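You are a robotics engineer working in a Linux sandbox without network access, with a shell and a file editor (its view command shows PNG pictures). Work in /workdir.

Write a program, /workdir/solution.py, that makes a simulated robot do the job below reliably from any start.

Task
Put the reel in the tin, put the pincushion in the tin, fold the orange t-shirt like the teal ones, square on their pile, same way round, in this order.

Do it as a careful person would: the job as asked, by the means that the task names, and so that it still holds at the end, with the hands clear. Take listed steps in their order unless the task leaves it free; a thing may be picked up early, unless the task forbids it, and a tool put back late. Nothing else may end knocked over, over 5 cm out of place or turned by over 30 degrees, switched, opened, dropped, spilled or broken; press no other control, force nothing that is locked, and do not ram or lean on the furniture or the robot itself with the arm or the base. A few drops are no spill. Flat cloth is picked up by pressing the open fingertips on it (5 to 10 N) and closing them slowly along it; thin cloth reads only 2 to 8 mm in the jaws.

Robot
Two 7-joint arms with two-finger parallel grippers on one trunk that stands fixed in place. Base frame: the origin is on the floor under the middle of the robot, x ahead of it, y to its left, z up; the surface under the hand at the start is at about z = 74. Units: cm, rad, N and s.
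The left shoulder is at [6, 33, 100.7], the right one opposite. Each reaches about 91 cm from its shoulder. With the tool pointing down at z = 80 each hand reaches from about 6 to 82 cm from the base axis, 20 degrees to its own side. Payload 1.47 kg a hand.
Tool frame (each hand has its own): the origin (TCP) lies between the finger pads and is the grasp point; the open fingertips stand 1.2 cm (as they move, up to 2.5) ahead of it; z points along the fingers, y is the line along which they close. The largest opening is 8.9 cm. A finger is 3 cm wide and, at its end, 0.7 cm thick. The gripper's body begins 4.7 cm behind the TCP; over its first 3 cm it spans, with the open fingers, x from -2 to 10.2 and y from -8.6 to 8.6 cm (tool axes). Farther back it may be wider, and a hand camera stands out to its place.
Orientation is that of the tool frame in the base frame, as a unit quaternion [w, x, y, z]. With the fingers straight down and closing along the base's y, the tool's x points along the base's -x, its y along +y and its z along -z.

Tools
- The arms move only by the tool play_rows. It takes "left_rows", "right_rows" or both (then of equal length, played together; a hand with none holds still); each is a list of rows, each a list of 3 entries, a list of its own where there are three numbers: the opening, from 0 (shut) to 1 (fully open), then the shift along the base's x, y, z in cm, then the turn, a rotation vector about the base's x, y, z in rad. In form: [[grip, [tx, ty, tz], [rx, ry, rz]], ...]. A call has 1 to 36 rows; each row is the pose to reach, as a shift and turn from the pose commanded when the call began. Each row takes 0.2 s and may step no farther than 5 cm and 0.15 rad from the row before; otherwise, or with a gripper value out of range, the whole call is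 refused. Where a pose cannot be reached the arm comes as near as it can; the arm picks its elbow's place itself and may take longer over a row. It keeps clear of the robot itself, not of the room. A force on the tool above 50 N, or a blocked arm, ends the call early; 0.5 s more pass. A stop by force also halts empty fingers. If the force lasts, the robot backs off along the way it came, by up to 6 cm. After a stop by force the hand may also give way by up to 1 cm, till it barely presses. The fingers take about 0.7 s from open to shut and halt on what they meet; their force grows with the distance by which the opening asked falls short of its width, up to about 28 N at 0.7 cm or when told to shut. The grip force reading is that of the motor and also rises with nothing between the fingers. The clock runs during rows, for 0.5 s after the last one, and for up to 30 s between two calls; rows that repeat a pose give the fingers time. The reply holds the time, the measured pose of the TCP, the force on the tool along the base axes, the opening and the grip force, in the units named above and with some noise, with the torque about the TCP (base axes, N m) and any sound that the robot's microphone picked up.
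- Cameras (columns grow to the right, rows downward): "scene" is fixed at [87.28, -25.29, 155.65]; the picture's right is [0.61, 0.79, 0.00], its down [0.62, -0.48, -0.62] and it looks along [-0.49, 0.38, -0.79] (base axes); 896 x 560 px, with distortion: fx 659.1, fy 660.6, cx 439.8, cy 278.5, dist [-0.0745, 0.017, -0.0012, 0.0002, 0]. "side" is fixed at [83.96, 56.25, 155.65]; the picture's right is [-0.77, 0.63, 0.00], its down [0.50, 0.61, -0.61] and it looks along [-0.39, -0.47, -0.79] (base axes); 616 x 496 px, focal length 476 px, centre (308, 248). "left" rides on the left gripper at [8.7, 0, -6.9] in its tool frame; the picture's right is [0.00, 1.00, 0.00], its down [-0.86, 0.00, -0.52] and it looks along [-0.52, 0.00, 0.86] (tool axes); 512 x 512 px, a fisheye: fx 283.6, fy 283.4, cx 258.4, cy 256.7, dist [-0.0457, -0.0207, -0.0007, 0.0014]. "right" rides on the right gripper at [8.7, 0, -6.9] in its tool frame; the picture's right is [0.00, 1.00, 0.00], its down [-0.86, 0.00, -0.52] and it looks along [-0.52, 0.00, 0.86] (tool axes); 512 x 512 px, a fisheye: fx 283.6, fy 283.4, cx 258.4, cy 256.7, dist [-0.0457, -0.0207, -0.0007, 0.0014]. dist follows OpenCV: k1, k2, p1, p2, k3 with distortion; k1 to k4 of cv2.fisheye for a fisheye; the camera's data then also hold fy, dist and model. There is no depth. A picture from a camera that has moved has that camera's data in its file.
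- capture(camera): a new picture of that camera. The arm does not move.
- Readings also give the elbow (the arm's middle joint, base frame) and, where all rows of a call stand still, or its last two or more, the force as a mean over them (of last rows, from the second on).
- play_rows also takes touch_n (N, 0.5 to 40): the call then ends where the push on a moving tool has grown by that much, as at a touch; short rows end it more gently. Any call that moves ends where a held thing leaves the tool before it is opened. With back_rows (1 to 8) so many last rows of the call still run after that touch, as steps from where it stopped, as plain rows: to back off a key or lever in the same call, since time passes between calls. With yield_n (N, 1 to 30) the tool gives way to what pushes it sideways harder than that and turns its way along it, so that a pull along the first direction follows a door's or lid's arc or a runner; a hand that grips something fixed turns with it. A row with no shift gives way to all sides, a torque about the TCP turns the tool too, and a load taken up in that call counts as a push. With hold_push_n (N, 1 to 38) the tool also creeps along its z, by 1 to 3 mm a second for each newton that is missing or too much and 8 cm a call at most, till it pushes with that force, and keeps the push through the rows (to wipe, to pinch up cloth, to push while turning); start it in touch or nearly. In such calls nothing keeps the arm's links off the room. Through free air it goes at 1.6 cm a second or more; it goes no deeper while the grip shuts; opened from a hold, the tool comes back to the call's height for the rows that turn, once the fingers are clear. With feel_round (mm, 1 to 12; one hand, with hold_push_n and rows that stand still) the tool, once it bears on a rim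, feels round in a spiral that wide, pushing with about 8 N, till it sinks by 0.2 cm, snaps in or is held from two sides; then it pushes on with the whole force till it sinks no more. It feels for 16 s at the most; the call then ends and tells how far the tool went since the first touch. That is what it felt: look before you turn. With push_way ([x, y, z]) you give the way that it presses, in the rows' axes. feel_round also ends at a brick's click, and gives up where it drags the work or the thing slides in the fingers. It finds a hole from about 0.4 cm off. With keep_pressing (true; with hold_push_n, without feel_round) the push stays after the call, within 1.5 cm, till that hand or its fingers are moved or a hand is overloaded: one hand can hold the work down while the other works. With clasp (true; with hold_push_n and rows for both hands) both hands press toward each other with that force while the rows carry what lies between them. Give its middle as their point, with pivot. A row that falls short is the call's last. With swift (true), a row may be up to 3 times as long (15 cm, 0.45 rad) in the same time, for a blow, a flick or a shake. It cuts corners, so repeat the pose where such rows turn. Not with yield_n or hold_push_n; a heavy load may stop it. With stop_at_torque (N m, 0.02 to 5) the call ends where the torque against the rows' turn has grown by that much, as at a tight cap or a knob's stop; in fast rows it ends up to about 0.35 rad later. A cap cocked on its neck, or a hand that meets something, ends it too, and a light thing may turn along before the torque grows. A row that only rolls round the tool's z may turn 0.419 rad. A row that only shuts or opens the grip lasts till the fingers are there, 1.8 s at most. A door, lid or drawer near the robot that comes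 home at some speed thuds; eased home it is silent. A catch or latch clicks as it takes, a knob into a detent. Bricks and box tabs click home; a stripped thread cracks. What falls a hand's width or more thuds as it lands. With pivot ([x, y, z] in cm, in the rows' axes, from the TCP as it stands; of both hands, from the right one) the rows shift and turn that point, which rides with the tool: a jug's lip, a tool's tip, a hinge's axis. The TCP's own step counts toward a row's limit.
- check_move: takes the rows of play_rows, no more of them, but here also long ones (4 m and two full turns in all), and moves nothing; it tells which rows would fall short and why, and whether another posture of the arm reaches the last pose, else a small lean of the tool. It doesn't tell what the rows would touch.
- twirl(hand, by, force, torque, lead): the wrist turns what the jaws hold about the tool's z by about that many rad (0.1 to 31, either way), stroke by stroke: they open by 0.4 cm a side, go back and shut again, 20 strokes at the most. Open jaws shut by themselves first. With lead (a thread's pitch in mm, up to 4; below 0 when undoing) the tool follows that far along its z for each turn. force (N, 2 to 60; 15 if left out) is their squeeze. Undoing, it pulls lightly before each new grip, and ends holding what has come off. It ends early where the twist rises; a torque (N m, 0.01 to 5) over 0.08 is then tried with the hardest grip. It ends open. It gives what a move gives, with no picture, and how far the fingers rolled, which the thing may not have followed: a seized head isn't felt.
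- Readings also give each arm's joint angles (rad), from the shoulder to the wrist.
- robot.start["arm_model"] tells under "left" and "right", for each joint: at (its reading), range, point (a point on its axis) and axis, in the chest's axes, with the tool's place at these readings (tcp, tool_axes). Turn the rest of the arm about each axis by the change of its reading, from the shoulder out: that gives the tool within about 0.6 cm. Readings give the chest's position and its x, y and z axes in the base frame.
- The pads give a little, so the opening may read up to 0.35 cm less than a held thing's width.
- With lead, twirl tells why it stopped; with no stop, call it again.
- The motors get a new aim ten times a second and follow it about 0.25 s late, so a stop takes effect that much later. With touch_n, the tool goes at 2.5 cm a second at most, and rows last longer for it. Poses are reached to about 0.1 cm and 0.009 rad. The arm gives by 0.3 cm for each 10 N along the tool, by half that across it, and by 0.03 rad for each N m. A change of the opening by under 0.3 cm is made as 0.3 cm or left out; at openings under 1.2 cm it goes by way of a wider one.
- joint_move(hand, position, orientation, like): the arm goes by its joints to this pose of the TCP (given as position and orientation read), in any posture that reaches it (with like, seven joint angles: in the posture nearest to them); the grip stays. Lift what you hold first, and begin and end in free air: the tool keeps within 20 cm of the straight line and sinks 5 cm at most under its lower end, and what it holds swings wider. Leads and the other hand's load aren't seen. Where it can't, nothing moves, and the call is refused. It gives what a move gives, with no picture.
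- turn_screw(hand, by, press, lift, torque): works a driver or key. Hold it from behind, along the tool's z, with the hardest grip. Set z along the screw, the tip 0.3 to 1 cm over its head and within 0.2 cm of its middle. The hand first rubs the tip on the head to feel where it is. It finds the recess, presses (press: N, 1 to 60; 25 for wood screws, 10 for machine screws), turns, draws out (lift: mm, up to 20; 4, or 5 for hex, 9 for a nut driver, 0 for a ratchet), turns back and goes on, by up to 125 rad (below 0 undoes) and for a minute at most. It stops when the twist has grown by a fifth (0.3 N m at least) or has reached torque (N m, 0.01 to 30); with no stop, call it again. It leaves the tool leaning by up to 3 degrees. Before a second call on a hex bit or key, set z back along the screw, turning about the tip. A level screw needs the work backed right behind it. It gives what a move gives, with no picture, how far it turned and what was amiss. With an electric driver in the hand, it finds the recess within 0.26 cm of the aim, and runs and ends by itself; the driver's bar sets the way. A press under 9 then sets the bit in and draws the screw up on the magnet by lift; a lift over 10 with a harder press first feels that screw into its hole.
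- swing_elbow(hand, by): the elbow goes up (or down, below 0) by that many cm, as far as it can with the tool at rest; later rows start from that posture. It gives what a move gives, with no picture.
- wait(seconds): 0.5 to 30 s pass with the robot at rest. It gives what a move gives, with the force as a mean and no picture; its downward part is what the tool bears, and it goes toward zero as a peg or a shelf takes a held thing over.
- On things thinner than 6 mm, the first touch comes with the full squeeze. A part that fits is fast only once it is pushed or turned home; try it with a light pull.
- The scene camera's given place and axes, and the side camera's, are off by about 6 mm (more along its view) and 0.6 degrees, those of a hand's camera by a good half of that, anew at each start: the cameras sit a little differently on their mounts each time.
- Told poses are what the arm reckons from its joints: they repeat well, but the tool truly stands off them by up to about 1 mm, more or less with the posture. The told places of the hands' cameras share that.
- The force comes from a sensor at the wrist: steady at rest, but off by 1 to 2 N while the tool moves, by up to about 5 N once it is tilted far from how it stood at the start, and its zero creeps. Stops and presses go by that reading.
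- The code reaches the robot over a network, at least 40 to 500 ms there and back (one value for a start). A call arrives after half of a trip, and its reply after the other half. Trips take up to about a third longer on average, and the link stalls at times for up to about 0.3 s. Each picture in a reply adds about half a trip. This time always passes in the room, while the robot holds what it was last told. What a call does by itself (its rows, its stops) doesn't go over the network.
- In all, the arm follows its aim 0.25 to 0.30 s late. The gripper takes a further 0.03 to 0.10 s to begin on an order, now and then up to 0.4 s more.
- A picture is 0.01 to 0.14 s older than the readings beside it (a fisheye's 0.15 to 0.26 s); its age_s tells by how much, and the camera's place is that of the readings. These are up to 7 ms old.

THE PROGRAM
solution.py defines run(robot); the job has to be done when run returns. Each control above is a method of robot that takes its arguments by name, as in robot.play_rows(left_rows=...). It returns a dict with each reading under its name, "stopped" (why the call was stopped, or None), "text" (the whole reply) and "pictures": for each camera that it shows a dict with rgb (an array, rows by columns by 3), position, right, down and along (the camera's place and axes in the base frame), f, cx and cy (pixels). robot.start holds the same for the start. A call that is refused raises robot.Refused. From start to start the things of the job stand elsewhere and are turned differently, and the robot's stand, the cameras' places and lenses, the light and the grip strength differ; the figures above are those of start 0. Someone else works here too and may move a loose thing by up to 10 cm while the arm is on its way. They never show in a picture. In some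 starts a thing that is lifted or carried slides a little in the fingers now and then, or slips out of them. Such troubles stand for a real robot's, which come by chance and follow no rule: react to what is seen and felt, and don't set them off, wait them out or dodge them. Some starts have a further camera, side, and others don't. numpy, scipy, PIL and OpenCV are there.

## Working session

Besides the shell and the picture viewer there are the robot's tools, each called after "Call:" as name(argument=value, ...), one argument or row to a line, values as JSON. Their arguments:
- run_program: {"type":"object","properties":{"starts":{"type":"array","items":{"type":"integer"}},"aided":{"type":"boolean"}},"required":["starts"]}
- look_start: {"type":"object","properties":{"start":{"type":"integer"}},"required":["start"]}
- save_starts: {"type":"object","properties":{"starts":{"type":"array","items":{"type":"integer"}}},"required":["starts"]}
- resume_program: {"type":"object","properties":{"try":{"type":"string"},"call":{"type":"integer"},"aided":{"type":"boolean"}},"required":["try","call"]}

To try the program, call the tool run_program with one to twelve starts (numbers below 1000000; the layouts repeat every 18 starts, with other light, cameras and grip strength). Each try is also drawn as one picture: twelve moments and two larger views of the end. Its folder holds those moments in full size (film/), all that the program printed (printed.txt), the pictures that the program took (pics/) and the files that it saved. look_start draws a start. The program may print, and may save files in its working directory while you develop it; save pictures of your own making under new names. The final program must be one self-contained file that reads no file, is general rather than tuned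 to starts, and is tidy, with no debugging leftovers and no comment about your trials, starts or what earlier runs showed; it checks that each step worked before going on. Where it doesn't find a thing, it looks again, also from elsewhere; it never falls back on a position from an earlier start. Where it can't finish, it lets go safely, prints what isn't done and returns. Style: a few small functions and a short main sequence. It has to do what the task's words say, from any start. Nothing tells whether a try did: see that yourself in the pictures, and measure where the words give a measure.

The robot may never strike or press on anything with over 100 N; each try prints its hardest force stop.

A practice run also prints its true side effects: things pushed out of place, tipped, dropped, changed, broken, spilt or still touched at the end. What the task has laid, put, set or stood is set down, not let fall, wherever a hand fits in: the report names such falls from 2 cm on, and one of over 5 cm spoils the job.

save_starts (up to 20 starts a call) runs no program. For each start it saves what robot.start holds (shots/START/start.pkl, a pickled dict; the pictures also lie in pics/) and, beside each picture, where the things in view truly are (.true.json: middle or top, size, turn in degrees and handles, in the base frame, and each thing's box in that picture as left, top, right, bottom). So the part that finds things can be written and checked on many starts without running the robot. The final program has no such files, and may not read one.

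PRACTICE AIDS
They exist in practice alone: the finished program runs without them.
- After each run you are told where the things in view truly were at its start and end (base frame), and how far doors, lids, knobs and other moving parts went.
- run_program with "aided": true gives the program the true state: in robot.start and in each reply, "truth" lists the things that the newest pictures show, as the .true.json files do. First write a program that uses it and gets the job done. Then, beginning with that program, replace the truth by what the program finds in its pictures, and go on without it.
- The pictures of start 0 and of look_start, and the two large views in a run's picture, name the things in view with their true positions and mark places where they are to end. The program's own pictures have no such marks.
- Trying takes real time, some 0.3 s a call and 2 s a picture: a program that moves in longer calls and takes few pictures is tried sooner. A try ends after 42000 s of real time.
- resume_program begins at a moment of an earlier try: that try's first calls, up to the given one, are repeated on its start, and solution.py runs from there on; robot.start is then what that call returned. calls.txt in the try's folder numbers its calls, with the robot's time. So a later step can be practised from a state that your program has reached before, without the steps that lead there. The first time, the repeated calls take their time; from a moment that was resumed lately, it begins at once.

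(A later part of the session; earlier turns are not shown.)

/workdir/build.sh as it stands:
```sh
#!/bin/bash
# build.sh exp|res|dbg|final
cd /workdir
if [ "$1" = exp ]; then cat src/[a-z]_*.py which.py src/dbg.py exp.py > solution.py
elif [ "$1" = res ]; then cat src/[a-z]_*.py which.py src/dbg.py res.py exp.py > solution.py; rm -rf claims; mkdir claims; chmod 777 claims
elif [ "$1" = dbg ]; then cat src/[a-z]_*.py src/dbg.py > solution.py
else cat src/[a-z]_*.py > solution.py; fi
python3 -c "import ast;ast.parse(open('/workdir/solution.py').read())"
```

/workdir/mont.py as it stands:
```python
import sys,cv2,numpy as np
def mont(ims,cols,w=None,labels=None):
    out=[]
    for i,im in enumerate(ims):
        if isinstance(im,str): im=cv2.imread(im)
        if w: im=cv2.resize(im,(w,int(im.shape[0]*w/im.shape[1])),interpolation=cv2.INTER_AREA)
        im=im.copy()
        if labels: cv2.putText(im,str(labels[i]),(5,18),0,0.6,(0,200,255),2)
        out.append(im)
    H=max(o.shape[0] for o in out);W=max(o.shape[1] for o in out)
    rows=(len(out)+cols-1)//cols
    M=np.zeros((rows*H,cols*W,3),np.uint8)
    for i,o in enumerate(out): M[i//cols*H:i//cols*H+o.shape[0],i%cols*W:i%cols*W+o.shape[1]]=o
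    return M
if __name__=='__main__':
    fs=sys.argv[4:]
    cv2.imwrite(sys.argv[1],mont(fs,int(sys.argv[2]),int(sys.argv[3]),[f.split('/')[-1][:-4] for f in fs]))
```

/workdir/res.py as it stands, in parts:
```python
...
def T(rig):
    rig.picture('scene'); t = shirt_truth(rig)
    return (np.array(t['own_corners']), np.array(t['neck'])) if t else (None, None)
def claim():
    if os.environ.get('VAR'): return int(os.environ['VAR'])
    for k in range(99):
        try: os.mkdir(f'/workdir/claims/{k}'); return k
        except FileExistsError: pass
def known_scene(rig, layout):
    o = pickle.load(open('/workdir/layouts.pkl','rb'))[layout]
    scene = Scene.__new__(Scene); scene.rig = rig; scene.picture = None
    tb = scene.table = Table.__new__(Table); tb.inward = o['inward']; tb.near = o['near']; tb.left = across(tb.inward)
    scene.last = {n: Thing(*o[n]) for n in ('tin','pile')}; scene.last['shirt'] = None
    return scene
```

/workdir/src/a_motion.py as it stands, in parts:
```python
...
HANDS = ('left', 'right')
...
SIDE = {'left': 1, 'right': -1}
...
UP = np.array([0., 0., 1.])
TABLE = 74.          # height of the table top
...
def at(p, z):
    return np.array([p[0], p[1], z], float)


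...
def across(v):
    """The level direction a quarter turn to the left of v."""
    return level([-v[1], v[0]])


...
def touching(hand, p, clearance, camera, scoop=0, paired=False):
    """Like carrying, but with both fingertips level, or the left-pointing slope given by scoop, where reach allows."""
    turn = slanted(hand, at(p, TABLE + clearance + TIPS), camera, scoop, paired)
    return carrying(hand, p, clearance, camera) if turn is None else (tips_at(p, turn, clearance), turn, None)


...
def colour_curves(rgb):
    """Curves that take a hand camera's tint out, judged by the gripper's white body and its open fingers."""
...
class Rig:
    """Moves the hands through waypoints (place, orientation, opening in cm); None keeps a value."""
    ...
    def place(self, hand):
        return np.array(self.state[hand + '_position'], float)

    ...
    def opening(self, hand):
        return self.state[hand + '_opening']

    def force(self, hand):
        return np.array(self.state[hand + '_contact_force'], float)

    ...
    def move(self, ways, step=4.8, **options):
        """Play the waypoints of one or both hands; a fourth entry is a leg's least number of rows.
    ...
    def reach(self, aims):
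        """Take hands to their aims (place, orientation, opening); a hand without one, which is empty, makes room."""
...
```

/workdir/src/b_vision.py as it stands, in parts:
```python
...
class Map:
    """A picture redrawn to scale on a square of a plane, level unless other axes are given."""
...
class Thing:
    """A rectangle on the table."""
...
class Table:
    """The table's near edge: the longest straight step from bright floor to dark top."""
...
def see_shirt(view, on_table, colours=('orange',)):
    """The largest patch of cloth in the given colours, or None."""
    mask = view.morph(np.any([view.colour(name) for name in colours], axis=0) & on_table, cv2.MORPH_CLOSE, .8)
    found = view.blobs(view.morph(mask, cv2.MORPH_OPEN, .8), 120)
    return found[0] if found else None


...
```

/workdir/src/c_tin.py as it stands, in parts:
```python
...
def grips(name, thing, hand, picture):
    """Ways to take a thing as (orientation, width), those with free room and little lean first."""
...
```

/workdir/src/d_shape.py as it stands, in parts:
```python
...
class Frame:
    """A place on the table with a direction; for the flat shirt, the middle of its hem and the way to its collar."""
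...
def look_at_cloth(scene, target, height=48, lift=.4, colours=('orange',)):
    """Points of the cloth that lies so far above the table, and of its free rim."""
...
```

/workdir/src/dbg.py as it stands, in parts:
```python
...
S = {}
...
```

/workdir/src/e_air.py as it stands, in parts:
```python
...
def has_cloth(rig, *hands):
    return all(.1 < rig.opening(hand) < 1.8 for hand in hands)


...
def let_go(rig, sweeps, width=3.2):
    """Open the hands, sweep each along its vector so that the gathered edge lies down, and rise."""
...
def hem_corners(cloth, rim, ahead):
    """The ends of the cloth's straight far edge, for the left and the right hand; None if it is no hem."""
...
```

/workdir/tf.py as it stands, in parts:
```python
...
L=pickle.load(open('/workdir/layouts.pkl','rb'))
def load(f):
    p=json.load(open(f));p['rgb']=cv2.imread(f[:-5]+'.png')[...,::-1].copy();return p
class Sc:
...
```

View /workdir/view/a.png

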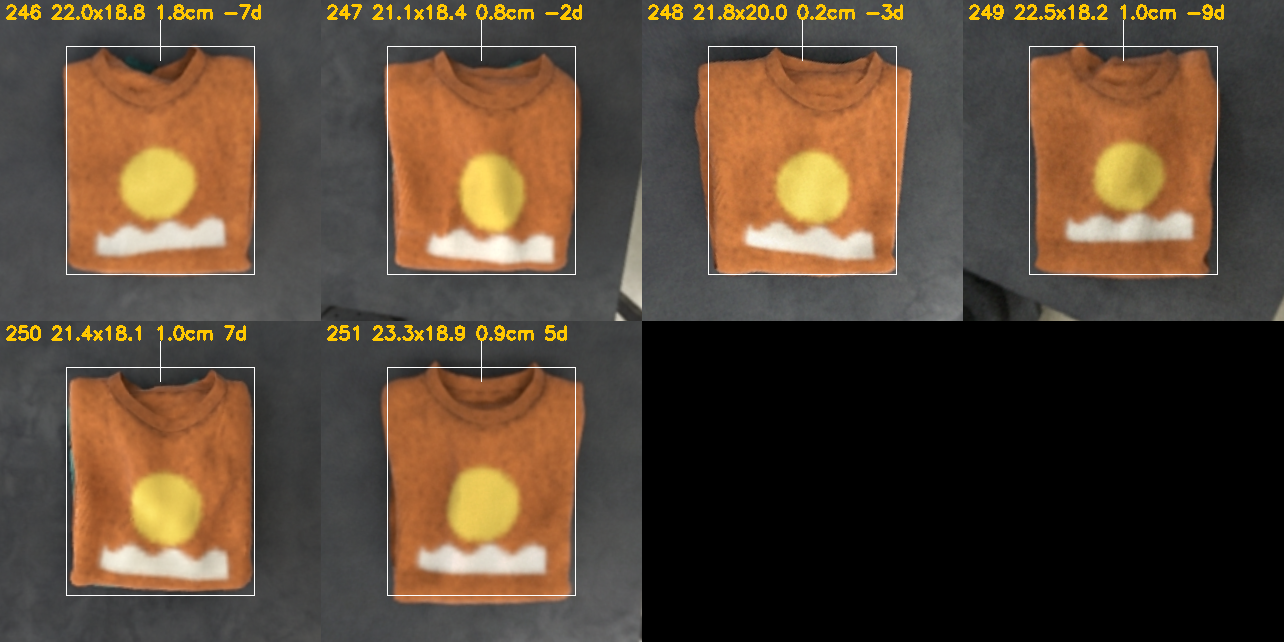

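View /workdir/view/b.png

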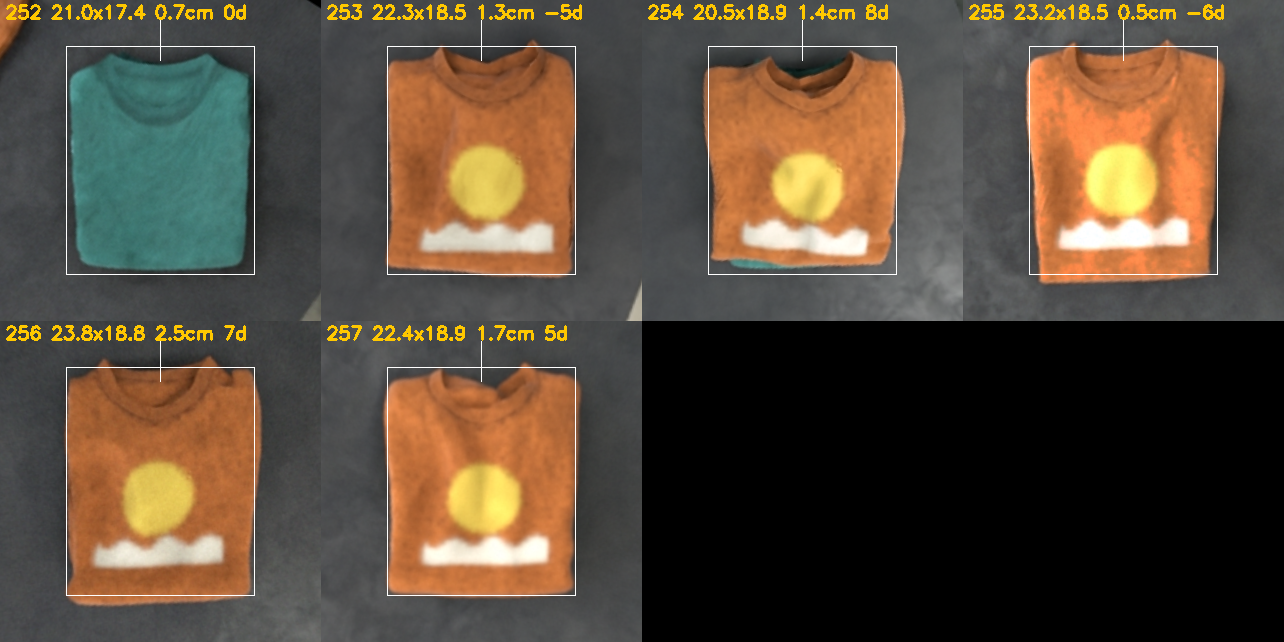

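```bash
cd /workdir && cat t34.py; cat tf.py | head -60; cat runs/034_start252/calls.txt | awk '{print}' | cut -c1-150 | sed -n 55,210p | grep -v "play_rows" | head -100
```

```text
"""t34.py RUN:start ... : the pictures from the flat shirt on, top-down, centred on the orange cloth"""
from tf import *
ims=[];labs=[];N=int(__import__("os").environ.get("N",7))
for a in sys.argv[1:]:
    run,s=a.split(':');o=L[int(s)%18];d=f'runs/{run}_start{s}'
    tb=Table.__new__(Table);tb.inward=o['inward'];tb.near=o['near'];tb.left=across(tb.inward)
    fs=sorted([f for f in glob.glob(d+'/pics/*t.json') if 'true' not in f],key=lambda f:int(f.split('/')[-1].split('_')[0]))
    row=[];on=False
    for f in fs[8:]:
        p=load(f);p['jaws']=4.4;h=f[:-5].split('_')[-1];p['rgb']=cv2.LUT(p['rgb'],colour_curves(load([x for x in fs if h in x][0])['rgb']))
        if p['along'][2]>-.6: continue
        c=np.array(p['position'])+np.array(p['along'])*(p['position'][2]-74.6)/-p['along'][2]
        v=Map(p,c,40,.4);m=see_shirt(v,v.seen)
        if m is None: continue
        if v.area(m)>1080: on=True
        mid=v.points[m].mean(0)
        if on and gap(mid,c)<26 and len(row)<N:
            row.append(cv2.convertScaleAbs(Map(p,mid,26,26/95,rows=-tb.inward,columns=across(-tb.inward)*-1).rgb[...,::-1].copy(),alpha=1.15));labs.append(s+' '+f.split('/')[-1][:3])
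    labs+=['']*(N-len(row));ims+=row+[np.zeros((191,191,3),'u1')]*(N-len(row))
cv2.imwrite('view/a.png',mont(ims,7,None,labs))
"""tf.py out pattern... : flat pictures with the fitted outline"""
import sys,os,glob,json,pickle,numpy as np,cv2,re
from mont import mont
G={};src=''.join(open(f).read() for f in sorted(glob.glob('/workdir/src/[a-z]_*.py')));exec(src,G);globals().update({k:v for k,v in G.items() if k[0]!='_'})
L=pickle.load(open('/workdir/layouts.pkl','rb'))
def load(f):
    p=json.load(open(f));p['rgb']=cv2.imread(f[:-5]+'.png')[...,::-1].copy();return p
class Sc:
    def view(s,*a):return s.picture
def flats(pats):
  for d in sum([sorted(glob.glob('/workdir/runs/'+p)) for p in pats],[]):
    s=int(d.split('start')[1]);o=L[s%18];fs=sorted(glob.glob(d+'/c[0-9]*t.json'))
    ms=[f for f in fs if 'lay_out' in ' '.join(json.load(open(f))['who'])]
    if not ms: continue
    p=load(ms[-1]);T=p['truth']
    if not T: continue
    sc=Sc();sc.picture=p;tb=sc.table=Table.__new__(Table);tb.inward=o['inward'];tb.left=across(tb.inward);tb.near=o['near'];sc.last={'tin':Thing(np.array([0,0,0.]),tb.inward,1,1)}
    oc=np.array(T['own_corners']);h=(oc[0]+oc[1])/2;tf=Frame(h,np.array(T['neck'])-h)
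    cloth,rim=look_at_cloth(sc,tf.spot(22))
    yield s,sc,p,T,tf,cloth,rim
if __name__=='__main__':
  ims=[];labs=[]
  for s,sc,p,T,tf,cloth,rim in flats(sys.argv[2:]):
    fr=fit(FLAT,rim,tf)
    if 'aim_at_collar' in G: fr=aim_at_collar(fr,cloth)
    v=Map(p,at(fr.spot(21),74.4),28,.25,rows=fr.way,columns=fr.left);im=v.rgb[...,::-1].copy()
    px=lambda q:tuple(((np.array(q)-v.origin)@v.axes.T/v.cell).astype(int)[::-1].tolist())
    ol=np.concatenate([FLAT,FLAT[::-1]*(1,-1)])
    cv2.polylines(im,[np.array([px(fr.spot(*q)) for q in ol])],True,(255,255,255),1)
    cv2.line(im,px(fr.spot(30)),px(fr.spot(48)),(255,255,255),1);cv2.circle(im,px(T['neck']),3,(255,0,0),-1)
    print(s,np.round(fr.local(np.array(T['neck'])),1),end='; ')
    ims.append(im);labs.append(str(s))
  cv2.imwrite(sys.argv[1],mont(ims,7,None,labs))
56 77.6 s capture
58 78.5 s capture
60 81.1 s capture
65 102.4 s capture
67 103.9 s capture
72 120.4 s capture
78 134.8 s capture
84 149.6 s capture
90 164.7 s capture
96 179.3 s capture
102 194.3 s capture
108 209.4 s capture
114 221.5 s capture
116 223.8 s capture
122 248.2 s capture
124 249.8 s capture
129 264.8 s joint_move
130 267.2 s joint_move
132 269.9 s capture
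140 293.2 s capture
141 295.1 s joint_move
142 298.1 s joint_move
150 322.5 s capture
151 324.4 s joint_move
152 327.4 s joint_move
160 351.8 s capture
161 353.8 s joint_move
162 356.7 s joint_move
170 381.5 s capture
171 383.5 s joint_move
172 386.5 s joint_move
180 409.5 s capture
181 411.4 s joint_move
182 414.4 s joint_move
190 439.0 s capture
191 440.9 s joint_move
192 443.9 s joint_move
200 466.8 s capture
202 469.9 s capture
```

View /workdir/runs/034_start252/film.png

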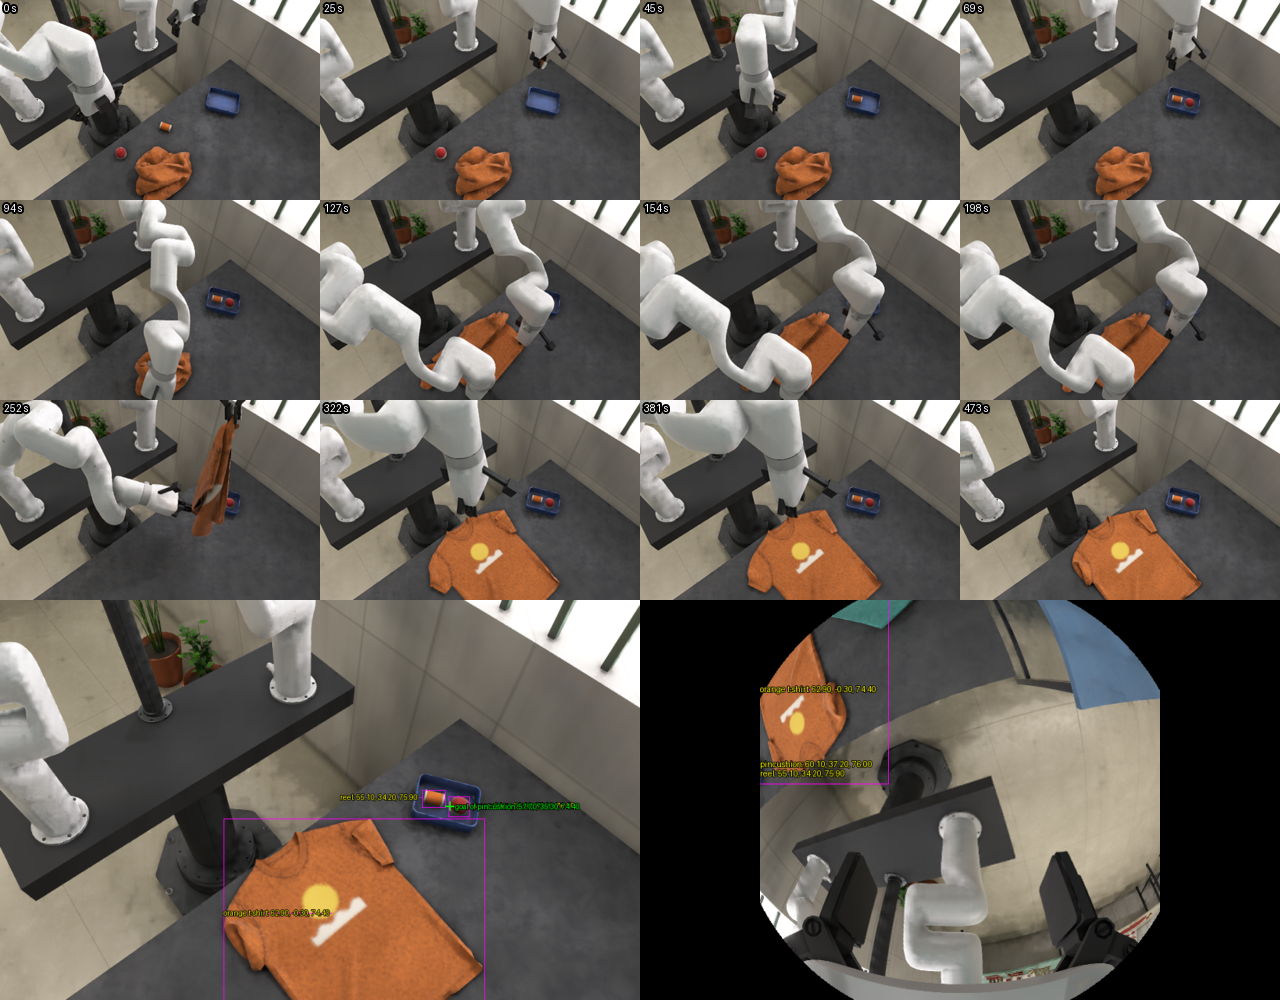

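```bash
cd /workdir && sed -n 38,130p src/e_air.py; sed -n 72,80p runs/034_start252/calls.txt | cut -c1-300; ls runs/034_start252 runs/034_start252/pics | tr '\n' ' '; cat res.py; cat exp.py; cat which.py
```

```text
        p = rig.place(hand) + UP * width / 2 * abs(rig.turn(hand).apply([0, 1, 0])[2])
        rows, up = 1 + int(np.linalg.norm(sweep) / 2), 9 * UP * (p[2] < TABLE + 25)
        ways[hand] = [(p, None, width), (p + sweep, None, None, rows), (p + sweep + up, None, None)]
    rig.move(ways, step=3.6)


def spread(frame, span, cameras, path):
    """Waypoints for both hands, span apart across the frame, from (along, clearance) pairs."""
    return {hand: [carrying(hand, frame.spot(along, SIDE[hand] * span / 2), clearance, cameras[hand])
                   for along, clearance in path] for hand in HANDS}


# ---------------------------------------------------------------- opening the shirt by its sleeves

HANG = np.array([59., 17., 131.])     # where the left hand holds the shirt up
HANG_WAY = np.array([-.47, .88, 0.])  # where the held tip points then, so that the other sleeve hangs toward the right hand


def find_flap(scene, toward=None):
    """The flap that sticks out farthest from the heap, or toward a given side: its middle and the way it points."""
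    heap = scene.find('shirt')
    view = Map(scene.picture, at(heap.middle, TABLE + 1), 36, .2)
    mask = see_shirt(view, scene.table.covers(view.points))
    cloth, blunt = view.points[mask], view.points[view.morph(mask, cv2.MORPH_OPEN, 5 if toward is None else 2.5)]
    tip = blunt[(np.linalg.norm(blunt - cloth.mean(0), axis=1) if toward is None else blunt @ toward).argmax()]
    flap = cloth[np.linalg.norm(cloth - tip, axis=1) < (6 if toward is None else 4.2)].mean(0)
    return flap, level(unit(tip - flap) + unit(tip - cloth.mean(0)))


def take_flap(rig, p, way):
    """Grip a flap across, with the left hand if it can; returns the hand and whether the tip is on the camera's side."""
    rated = []
    for hand, side, twist in product(HANDS, (1, -1), (0, 15, -15, 30, -30)):
        camera = side * turned(way, twist)
        turn = squared(hand, at(p, TABLE + 6), camera, beside(hand, p, across(camera)))
        if turn is not None:
            strain = tilt_of(turn) + max(abs(roll_of(hand, p, turn)) - 125, 0) + 20 * (side != SIDE[hand])
            rated.append((strain + .8 * abs(twist) + 55 * (hand == 'right'), hand, side, turn))
    if not rated:
        raise Failed('the shirt is out of reach')
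    _, hand, side, turn = min(rated, key=lambda r: r[0])
    slant = turn.apply(UP) @ way
    low = tips_at(p + way * (.7 + 2 * max(slant, 0)), turn, .3 - .3 * abs(slant))
    rig.reach({hand: (low + 6 * UP, turn, 5.6)})
    rig.move({hand: [(low + 1.5 * UP, None, None, 2), (low, None, None, 3), (None, None, 0)]})
    return hand, side


def rise(rig, hand):
    """A waypoint that lifts the shirt off the table."""
    here = rig.place(hand)
    return carrying(hand, here - 6 * outward(hand, here), 38, rig.turn(hand).apply([1, 0, 0]) + 1e-3 * outward(hand, here))


def pass_flap(rig, scene, lane, side):
    """Lay the flap that the right hand holds within the left hand's reach, pointing to the table's edge."""
    inward, spot = scene.table.inward, lane.spot(HEM_DEPTH - 8)
    camera = -side * inward
    rig.move({'right': [rise(rig, 'right'), carrying('right', spot + 30 * inward, 42, camera),
                        carrying('right', spot + 5 * inward, 8, camera), carrying('right', spot, .5, camera),
                        (None, None, 5.), carrying('right', spot, 9, camera)]})
    scene.last['shirt'] = Thing(spot + 14 * inward, inward, 36, 18)


def take_sleeve(rig, scene, lane, toward):
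    """Get the heap's outermost flap into the left hand; returns whether its tip is on the camera's side."""
    for _ in range(5):
        hand, side = take_flap(rig, *find_flap(scene, toward))
        if not has_cloth(rig, hand):
            let_go(rig, {hand: 0 * UP}, 5.6)
        elif hand == 'left':
            return side
        else:
            pass_flap(rig, scene, lane, side)
            toward = -scene.table.inward
    raise Failed('the shirt could not be picked up')


def side_look(target, z, back, tilt=58, jaws=OPEN):
    """The right hand's pose at height z that points at the target from so far away."""
    p = at(target - back * outward('right', target), z)
    return p, rolled('right', p, lean(outward('right', p), tilt), 0), jaws


def lowest_ray(picture, top, ahead):
    """The line of sight to the hanging shirt that dips most steeply in the direction ahead, or None."""
    view = Map(picture, top - 42 * UP, 28, .15, rows=-UP, columns=across(ahead))
    found = view.blobs(view.morph(view.colour('orange'), cv2.MORPH_OPEN, .6), 8)
    if not found:
        return None
    cloth = view.points[found[0]]
    low = cloth[cloth[:, 2] < cloth[:, 2].min() + .4]
    return unit(low[np.linalg.norm(low - low[low[:, 2].argmin()], axis=1) < 4].mean(0) - picture['position'])
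72 120.4 s capture
73 124.3 s play_rows
74 125.7 s play_rows
75 127.1 s play_rows
76 130.4 s play_rows
77 134.8 s play_rows
78 134.8 s capture
79 138.7 s play_rows
80 140.1 s play_rows
runs/034_start252: calls.txt film film.png pics printed.txt solution.py  runs/034_start252/pics: 000_left.json 000_left.png 000_right.json 000_right.png 000_scene.json 000_scene.png 000_side.json 000_side.png 004_left.json 004_left.png 005_right.json 005_right.png 007_left.json 007_left.png 009_left.json 009_left.png 012_left.json 012_left.png 013_left.json 013_left.png 015_left.json 015_left.png 021_left.json 021_left.png 031_left.json 031_left.png 033_left.json 033_left.png 035_left.json 035_left.png 037_right.json 037_right.png 040_left.json 040_left.png 041_left.json 041_left.png 043_left.json 043_left.png 050_left.json 050_left.png 059_left.json 059_left.png 061_left.json 061_left.png 063_right.json 063_right.png 066_right.json 066_right.png 068_left.json 068_left.png 070_left.json 070_left.png 073_right.json 073_right.png 081_right.json 081_right.png 083_right.json 083_right.png 090_right.json 090_right.png 098_right.json 098_right.png 105_right.json 105_right.png 113_right.json 113_right.png 120_right.json 120_right.png 127_right.json 127_right.png 135_right.json 135_right.png 142_right.json 142_right.png 144_right.json 144_right.png 151_right.json 151_right.png 153_right.json 153_right.png 163_right.json 163_right.png 172_right.json 172_right.png 184_right.json 184_right.png 195_right.json 195_right.png 207_right.json 207_right.png 218_right.json 218_right.png 229_right.json 229_right.png 240_right.json 240_right.png 242_left.json 242_left.png 
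# ---- resume harness
import os
def T(rig):
    rig.picture('scene'); t = shirt_truth(rig)
    return (np.array(t['own_corners']), np.array(t['neck'])) if t else (None, None)
def claim():
    if os.environ.get('VAR'): return int(os.environ['VAR'])
    for k in range(99):
        try: os.mkdir(f'/workdir/claims/{k}'); return k
        except FileExistsError: pass
def known_scene(rig, layout):
    o = pickle.load(open('/workdir/layouts.pkl','rb'))[layout]
    scene = Scene.__new__(Scene); scene.rig = rig; scene.picture = None
    tb = scene.table = Table.__new__(Table); tb.inward = o['inward']; tb.near = o['near']; tb.left = across(tb.inward)
    scene.last = {n: Thing(*o[n]) for n in ('tin','pile')}; scene.last['shirt'] = None
    return scene

DEPTHS = [None, 3.8, None, 3.8]
def run(robot):
    global shoulder_depth
    k = claim()
    rig = Rig.__new__(Rig); rig.robot = robot; rig.state = dict(robot.start); rig.jaws = {h: rig.opening(h) for h in HANDS}
    rig.curves = {h: colour_curves(cv2.imread(f'/workdir/runs/029_start239/pics/000_{h}.png')[..., ::-1]) for h in HANDS}
    scene = known_scene(rig, 5); S['rig'] = rig; S['scene'] = scene; scene.last['tin'] = Thing(np.array([0, 0, 77.]), np.array([0, 1., 0]), 1, 1)
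    frame = Frame(*[r for a, r in pickle.load(open('/workdir/strips.pkl', 'rb')) if a == '029:239'][0][:2])
    frame, cloth = see_strip(scene, frame)
    if DEPTHS[k % 4]: shoulder_depth = lambda *a: DEPTHS[k % 4]
    print('depth', r1(shoulder_depth(frame, cloth)))
    bundle = fold_across(rig, frame, cloth)
    bundle, cloth = see_bundle(scene, bundle)
    print('bbox', r1(np.ptp(bundle.local(cloth), axis=0)))
WHICH={(39.74, 23.71, 108.97): 0, (37.83, 26.69, 106.56): 1, (46.1, -4.05, 97.48): 2, (38.13, 52.19, 110.51): 3, (46.26, -1.21, 103.63): 4, (37.47, 27.2, 110.48): 5, (41.91, 19.74, 101.53): 6, (49.62, 30.4, 101.66): 7, (41.04, 49.24, 108.72): 8, (43.5, 15.67, 105.31): 9, (48.36, 41.55, 102.19): 10, (45.52, -8.29, 99.76): 11, (40.27, 22.82, 105.77): 12, (38.64, 42.9, 105.39): 13, (41.6, 48.78, 105.79): 14, (38.33, 25.85, 105.91): 15, (44.21, 13.63, 106.52): 16, (44.2, 29.98, 104.23): 17}
def which(robot): return min(WHICH.items(), key=lambda kv: np.linalg.norm(np.array(kv[0])-robot.start["left_position"]))[1]
```

```bash
cd /workdir && cat > t50.py <<'E'
from tf import *
ims=[];labs=[]
for a in sys.argv[1:]:
    run,s,ns=a.split(':');o=L[int(s)%18];d=f'runs/{run}_start{s}'
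    tb=Table.__new__(Table);tb.inward=o['inward'];tb.near=o['near'];tb.left=across(tb.inward)
    fs=sorted([f for f in glob.glob(d+'/pics/*t.json') if 'true' not in f],key=lambda f:int(f.split('/')[-1].split('_')[0]))
    lo,hi=map(int,ns.split('-'))
    for f in fs:
        n=int(f.split('/')[-1].split('_')[0])
        if not lo<=n<=hi: continue
        p=load(f);p['jaws']=4.4;h=f[:-5].split('_')[-1];p['rgb']=cv2.LUT(p['rgb'],colour_curves(load([x for x in fs if h in x][0])['rgb']))
        if p['along'][2]>-.6: continue
        c=np.array(p['position'])+np.array(p['along'])*(p['position'][2]-74.6)/-p['along'][2]
        v=Map(p,c,40,.4);m=see_shirt(v,v.seen)
        if m is None: continue
        mid=v.points[m].mean(0)
        ims.append(cv2.convertScaleAbs(Map(p,mid,28,28/160,rows=-tb.inward,columns=-tb.left).rgb[...,::-1].copy(),alpha=1.3));labs.append(s+' '+f.split('/')[-1][:3])
cv2.imwrite('view/a.png',mont(ims[:16],4,None,labs[:16]))
E
python3 t50.py 034:252:12-40
```

```text
(no output)
```

```bash
cd /workdir && python3 t50.py 034:252:60-200
```

```text
(no output)
```

View /workdir/view/a.png

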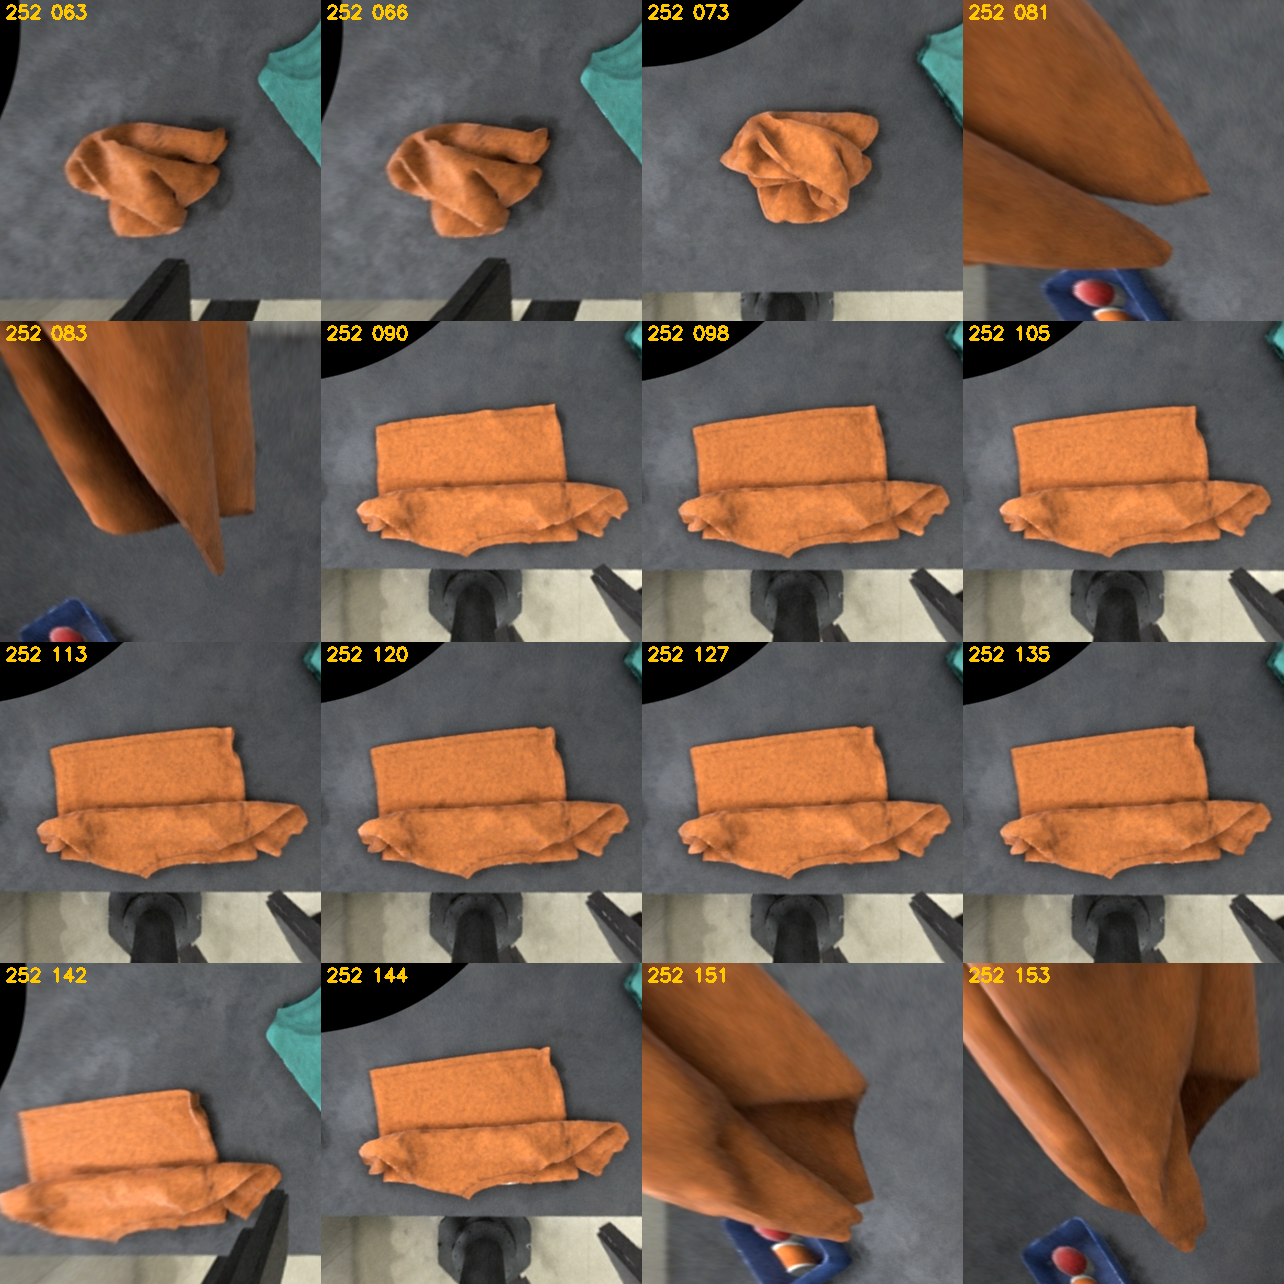

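```bash
cd /workdir && cat > exp.py <<'E'

def pinch2(rig, grips, depth, scoop=0, pinned=True, force=7, slow=None):
    width, starts, ends = depth + 1.9, {}, {}
    for hand, (edge, inward, camera) in grips.items():
        p, turn, _ = touching(hand, edge + depth * inward, -.05, camera, scoop * np.sign(across(camera) @ inward), scoop > 0)
        ends[hand] = p + UP * width / 2 * abs(turn.apply([0, 1, 0])[2])
        starts[hand] = ends[hand] - inward * width / 2 * pinned, turn
    rig.reach({hand: (p + 5 * UP, turn, width) for hand, (p, turn) in starts.items()})
    free = {hand: rig.force(hand)[2] for hand in grips}
    rig.move({hand: [(p + UP, None, None, 2), (p, None, None, 2)] for hand, (p, _) in starts.items()})
    closing = {}
    for hand, (p, turn) in starts.items():
        print(' ', hand, 'aim', np.round(p, 2), 'at', np.round(rig.place(hand), 2), 'F', np.round(rig.force(hand) - [0, 0, free[hand]], 1), 'tq', rig.state[hand + '_ft_torque'], 'y', np.round(rig.turn(hand).apply([0, 1, 0]), 3), 'z', np.round(rig.turn(hand).apply(UP), 2), 'open', rig.opening(hand))
        z = rig.place(hand)[2] - np.clip((force - rig.force(hand)[2] + free[hand]) / 22, -.6, .4)
        closing[hand] = [(at(p, z), None, None), (at(ends[hand], z), None, 0, slow or (3 if pinned else 6))]
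    rig.move(closing)
    for hand in grips:
        print(' ', hand, 'shut', rig.opening(hand), 'at', np.round(rig.place(hand), 2), 'F', np.round(rig.force(hand) - [0, 0, free[hand]], 1), 'grip', rig.state[hand + '_finger_force'])
    ok = has_cloth(rig, *grips)
    let_go(rig, {hand: -inward * 2 for hand, (_, inward, _) in grips.items()})
    return ok

def run(robot):
    rig = Rig.__new__(Rig); rig.robot = robot; rig.state = dict(robot.start); rig.jaws = {h: rig.opening(h) for h in HANDS}
    rig.curves = {h: colour_curves(cv2.imread(f'/workdir/runs/034_start252/pics/000_{h}.png')[..., ::-1]) for h in HANDS}
    scene = known_scene(rig, 0); S['rig'] = rig; S['scene'] = scene
    k = claim()
    variants = [[dict(), dict(pinned=False)], [dict(force=10), dict()], [dict(scoop=6)], [dict(inset=3.2), dict(slow=6)]][k % 4]
    cloth, rim = look_at_cloth(scene, np.array([60., 0, TABLE]), 40)
    corners = hem_corners(cloth, rim, scene.table.inward)
    print('corners', {h: np.round(c, 1) for h, c in corners.items()}, 'truth', np.round(T(rig)[0], 1) if 0 else '')
    for v in variants:
        v = dict(v); print(v)
        hem = Frame((corners['left'] + corners['right']) / 2, -across(corners['left'] - corners['right']))
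        inset = v.pop('inset', 2)
        print(pinch2(rig, {h: (corners[h] - inset * hem.way, -SIDE[h] * hem.left, hem.way) for h in HANDS}, 2.8, **v))
E
./build.sh res
```

```text
(no output)
```

Call:
resume_program(
  try="034_start252",
  call=72,
)

```text
start 252: the program ran to its end; ended at 148 s after 10 calls; force stops 0; side effects: none; picture: runs/035_start252/film.png
truly, at the start (base frame, cm): reel middle [50.7, 7.6, 75.5], turned -60.0 degrees; mending tin top [57.6, 35.3, 74.4], turned -57.0 degrees; pincushion middle [48.1, -13.1, 75.6], turned 76.0 degrees; orange t-shirt middle [64.8, -6.5, 76.6], its own corners (two of the hem, then the upper outer ends) [[66.3, -7.7, 74.1], [64.6, -1.2, 74.1], [63.5, 2.9, 74.5], [69.1, -15.4, 74.1]], the middle of its top edge [67.9, 4.5, 74.1], 24% lying open; tin middle [57.6, 35.3, 75.7], turned -57.0 degrees
truly, at the end (base frame, cm): reel middle [55.1, 34.2, 75.9], turned 124.0 degrees; mending tin top [57.7, 35.3, 74.4], turned -57.0 degrees; pincushion middle [60.1, 37.2, 76.0], turned 157.0 degrees; orange t-shirt middle [55.0, -1.1, 75.0], its own corners (two of the hem, then the upper outer ends) [[66.3, 16.9, 74.2], [69.7, -13.2, 75.1], [54.2, -26.0, 74.1], [49.4, 17.1, 75.7]], the middle of its top edge [47.5, -3.9, 75.6], 52% lying open; tin middle [57.7, 35.3, 75.7], turned -57.0 degrees; folded teal t-shirt middle [78.1, -36.8, 77.1], turned -56.0 degrees; folded teal t-shirt middle [79.3, -37.2, 75.0], turned -59.0 degrees
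corners {'left': array([67. , 17.5, 74. ]), 'right': array([ 71.2, -13.9,  74. ])} truth 
{}
  left aim [65.11 16.75 76.35] at [65.21 16.77 76.57] F [-0.7  0.   2.9] tq [-0.03, -0.04, 0.0] y [ 0.124 -0.992  0.004] z [ 0.01 -0.   -1.  ] open 4.68
  right aim [ 69.11 -13.7   76.35] at [ 69.24 -13.64  76.56] F [-0.1 -0.5  2.8] tq [0.11, 0.05, 0.02] y [ 0.13  -0.992 -0.002] z [-0.  0. -1.] open 4.76
  left shut 0.29 at [65.52 14.52 76.7 ] F [-0.6  1.2  6.9] grip 12.8
  right shut 0.23 at [ 68.81 -11.52  76.71] F [ 0.4 -1.2  5.8] grip 27.9
True
{'pinned': False}
  left aim [65.41 14.42 76.35] at [65.5  14.38 76.56] F [-0.8  0.   3.4] tq [-0.05, -0.03, -0.02] y [ 0.132 -0.991  0.002] z [ 0. -0. -1.] open 4.68
  right aim [ 68.8  -11.37  76.35] at [ 68.84 -11.33  76.54] F [ 0.1 -0.2  2.9] tq [0.12, 0.04, 0.01] y [ 0.128 -0.992 -0.002] z [ 0.  0. -1.] open 4.76
  left shut 0.73 at [65.43 14.08 76.74] F [ 0.7 -3.4  6.1] grip 3.2
  right shut 0.73 at [ 68.76 -10.95  76.72] F [0.5 3.3 5.8] grip 3.9
True
```

```bash
cd /workdir && ls runs/035_start252 runs/035_start252/pics | tr '\n' ' ' && cat > t51.py <<'E'
from tf import *
o=L[0];d='runs/034_start252'
for dd,n in [(d,'090_right'),(d,'098_right'),(d,'105_right'),(d,'135_right')]+[('runs/035_start252',os.path.basename(f)[:-5]) for f in sorted(glob.glob('runs/035_start252/pics/*t.json')) if 'true' not in f][-2:]:
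    h=n.split('_')[1]
    p=load(f'{dd}/pics/{n}.json');p['jaws']=4.4;p['rgb']=cv2.LUT(p['rgb'],colour_curves(load(f'{d}/pics/000_{h}.json')['rgb']))
    sc=Sc();sc.picture=p;tb=sc.table=Table.__new__(Table);tb.inward=o['inward'];tb.left=across(tb.inward);tb.near=o['near'];sc.last={'tin':Thing(*o['tin'])}
    try:
        cloth,rim=look_at_cloth(sc,np.array([60.,0,74]));c=hem_corners(cloth,rim,tb.inward)
        print(n,np.round(p['position'],1),c and {h:np.round(v,2) for h,v in c.items()})
    except Exception as e: print(n,e)
E
python3 t51.py
```

```text
runs/035_start252: c002_left.json c002_left.png calls.txt film film.png log.txt pics printed.txt solution.py  runs/035_start252/pics: 091_right.json 091_right.png 093_left.json 093_left.png 090_right [ 59.   -0.2 114.2] {'left': array([67.03, 18.45, 74.  ]), 'right': array([ 70.96, -13.35,  74.  ])}
098_right [ 5.900e+01 -1.000e-01  1.142e+02] {'left': array([67.12, 19.2 , 74.  ]), 'right': array([ 71.28, -13.21,  74.  ])}
105_right [ 59.   -0.3 114.2] {'left': array([67.08, 19.01, 74.  ]), 'right': array([ 70.97, -13.24,  74.  ])}
135_right [ 59.1  -0.3 114.1] {'left': array([67.47, 19.59, 74.  ]), 'right': array([ 71.86, -12.7 ,  74.  ])}
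091_right [ 59.   -0.2 114.2] {'left': array([67.03, 18.45, 74.  ]), 'right': array([ 70.95, -13.51,  74.  ])}
093_left [ 60.2  -0.  114.1] {'left': array([67.03, 17.45, 74.  ]), 'right': array([ 71.15, -13.89,  74.  ])}
```

```bash
cd /workdir && cp old/final034.py solution.py; nproc; uptime; for d in runs/034_start*; do echo $d $(stat -c %y $d/solution.py | cut -c12-19) $(stat -c %y $d/film.png | cut -c12-19) $(stat -c %y $d/calls.txt | cut -c12-19); done; stat -c '%n %y' runs/035_start252/*
```

```text
2
 00:20:11 up 2 days,  4:39,  0 users,  load average: 0.00, 0.02, 0.00
runs/034_start246 20:28:01 00:00:00 00:00:00
runs/034_start247 20:28:01 00:00:00 00:00:00
runs/034_start248 20:28:02 00:00:00 00:00:00
runs/034_start249 20:27:14 00:00:00 00:00:00
runs/034_start250 20:27:18 00:00:00 00:00:00
runs/034_start251 20:27:57 00:00:00 00:00:00
runs/034_start252 20:28:01 00:00:00 00:00:00
runs/034_start253 20:27:16 00:00:00 00:00:00
runs/034_start254 20:27:55 00:00:00 00:00:00
runs/034_start255 20:27:18 00:00:00 00:00:00
runs/034_start256 20:27:17 00:00:00 00:00:00
runs/034_start257 20:27:18 00:00:00 00:00:00
runs/035_start252/c002_left.json 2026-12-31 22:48:13.338844894 +0000
runs/035_start252/c002_left.png 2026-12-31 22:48:13.343400287 +0000
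runs/035_start252/calls.txt 1970-01-01 00:00:00.000000000 +0000
runs/035_start252/film 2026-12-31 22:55:59.575419952 +0000
runs/035_start252/film.png 1970-01-01 00:00:00.000000000 +0000
runs/035_start252/log.txt 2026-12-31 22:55:22.688044678 +0000
runs/035_start252/pics 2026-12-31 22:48:13.327415436 +0000
runs/035_start252/printed.txt 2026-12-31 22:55:22.688044678 +0000
runs/035_start252/solution.py 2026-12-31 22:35:14.650489853 +0000
```

Call:
save_starts(
  starts=[252],
)

```text
shots/252: start.pkl, pics/000_scene.true.json, pics/000_right.true.json, pics/000_left.true.json, pics/000_side.true.json
```

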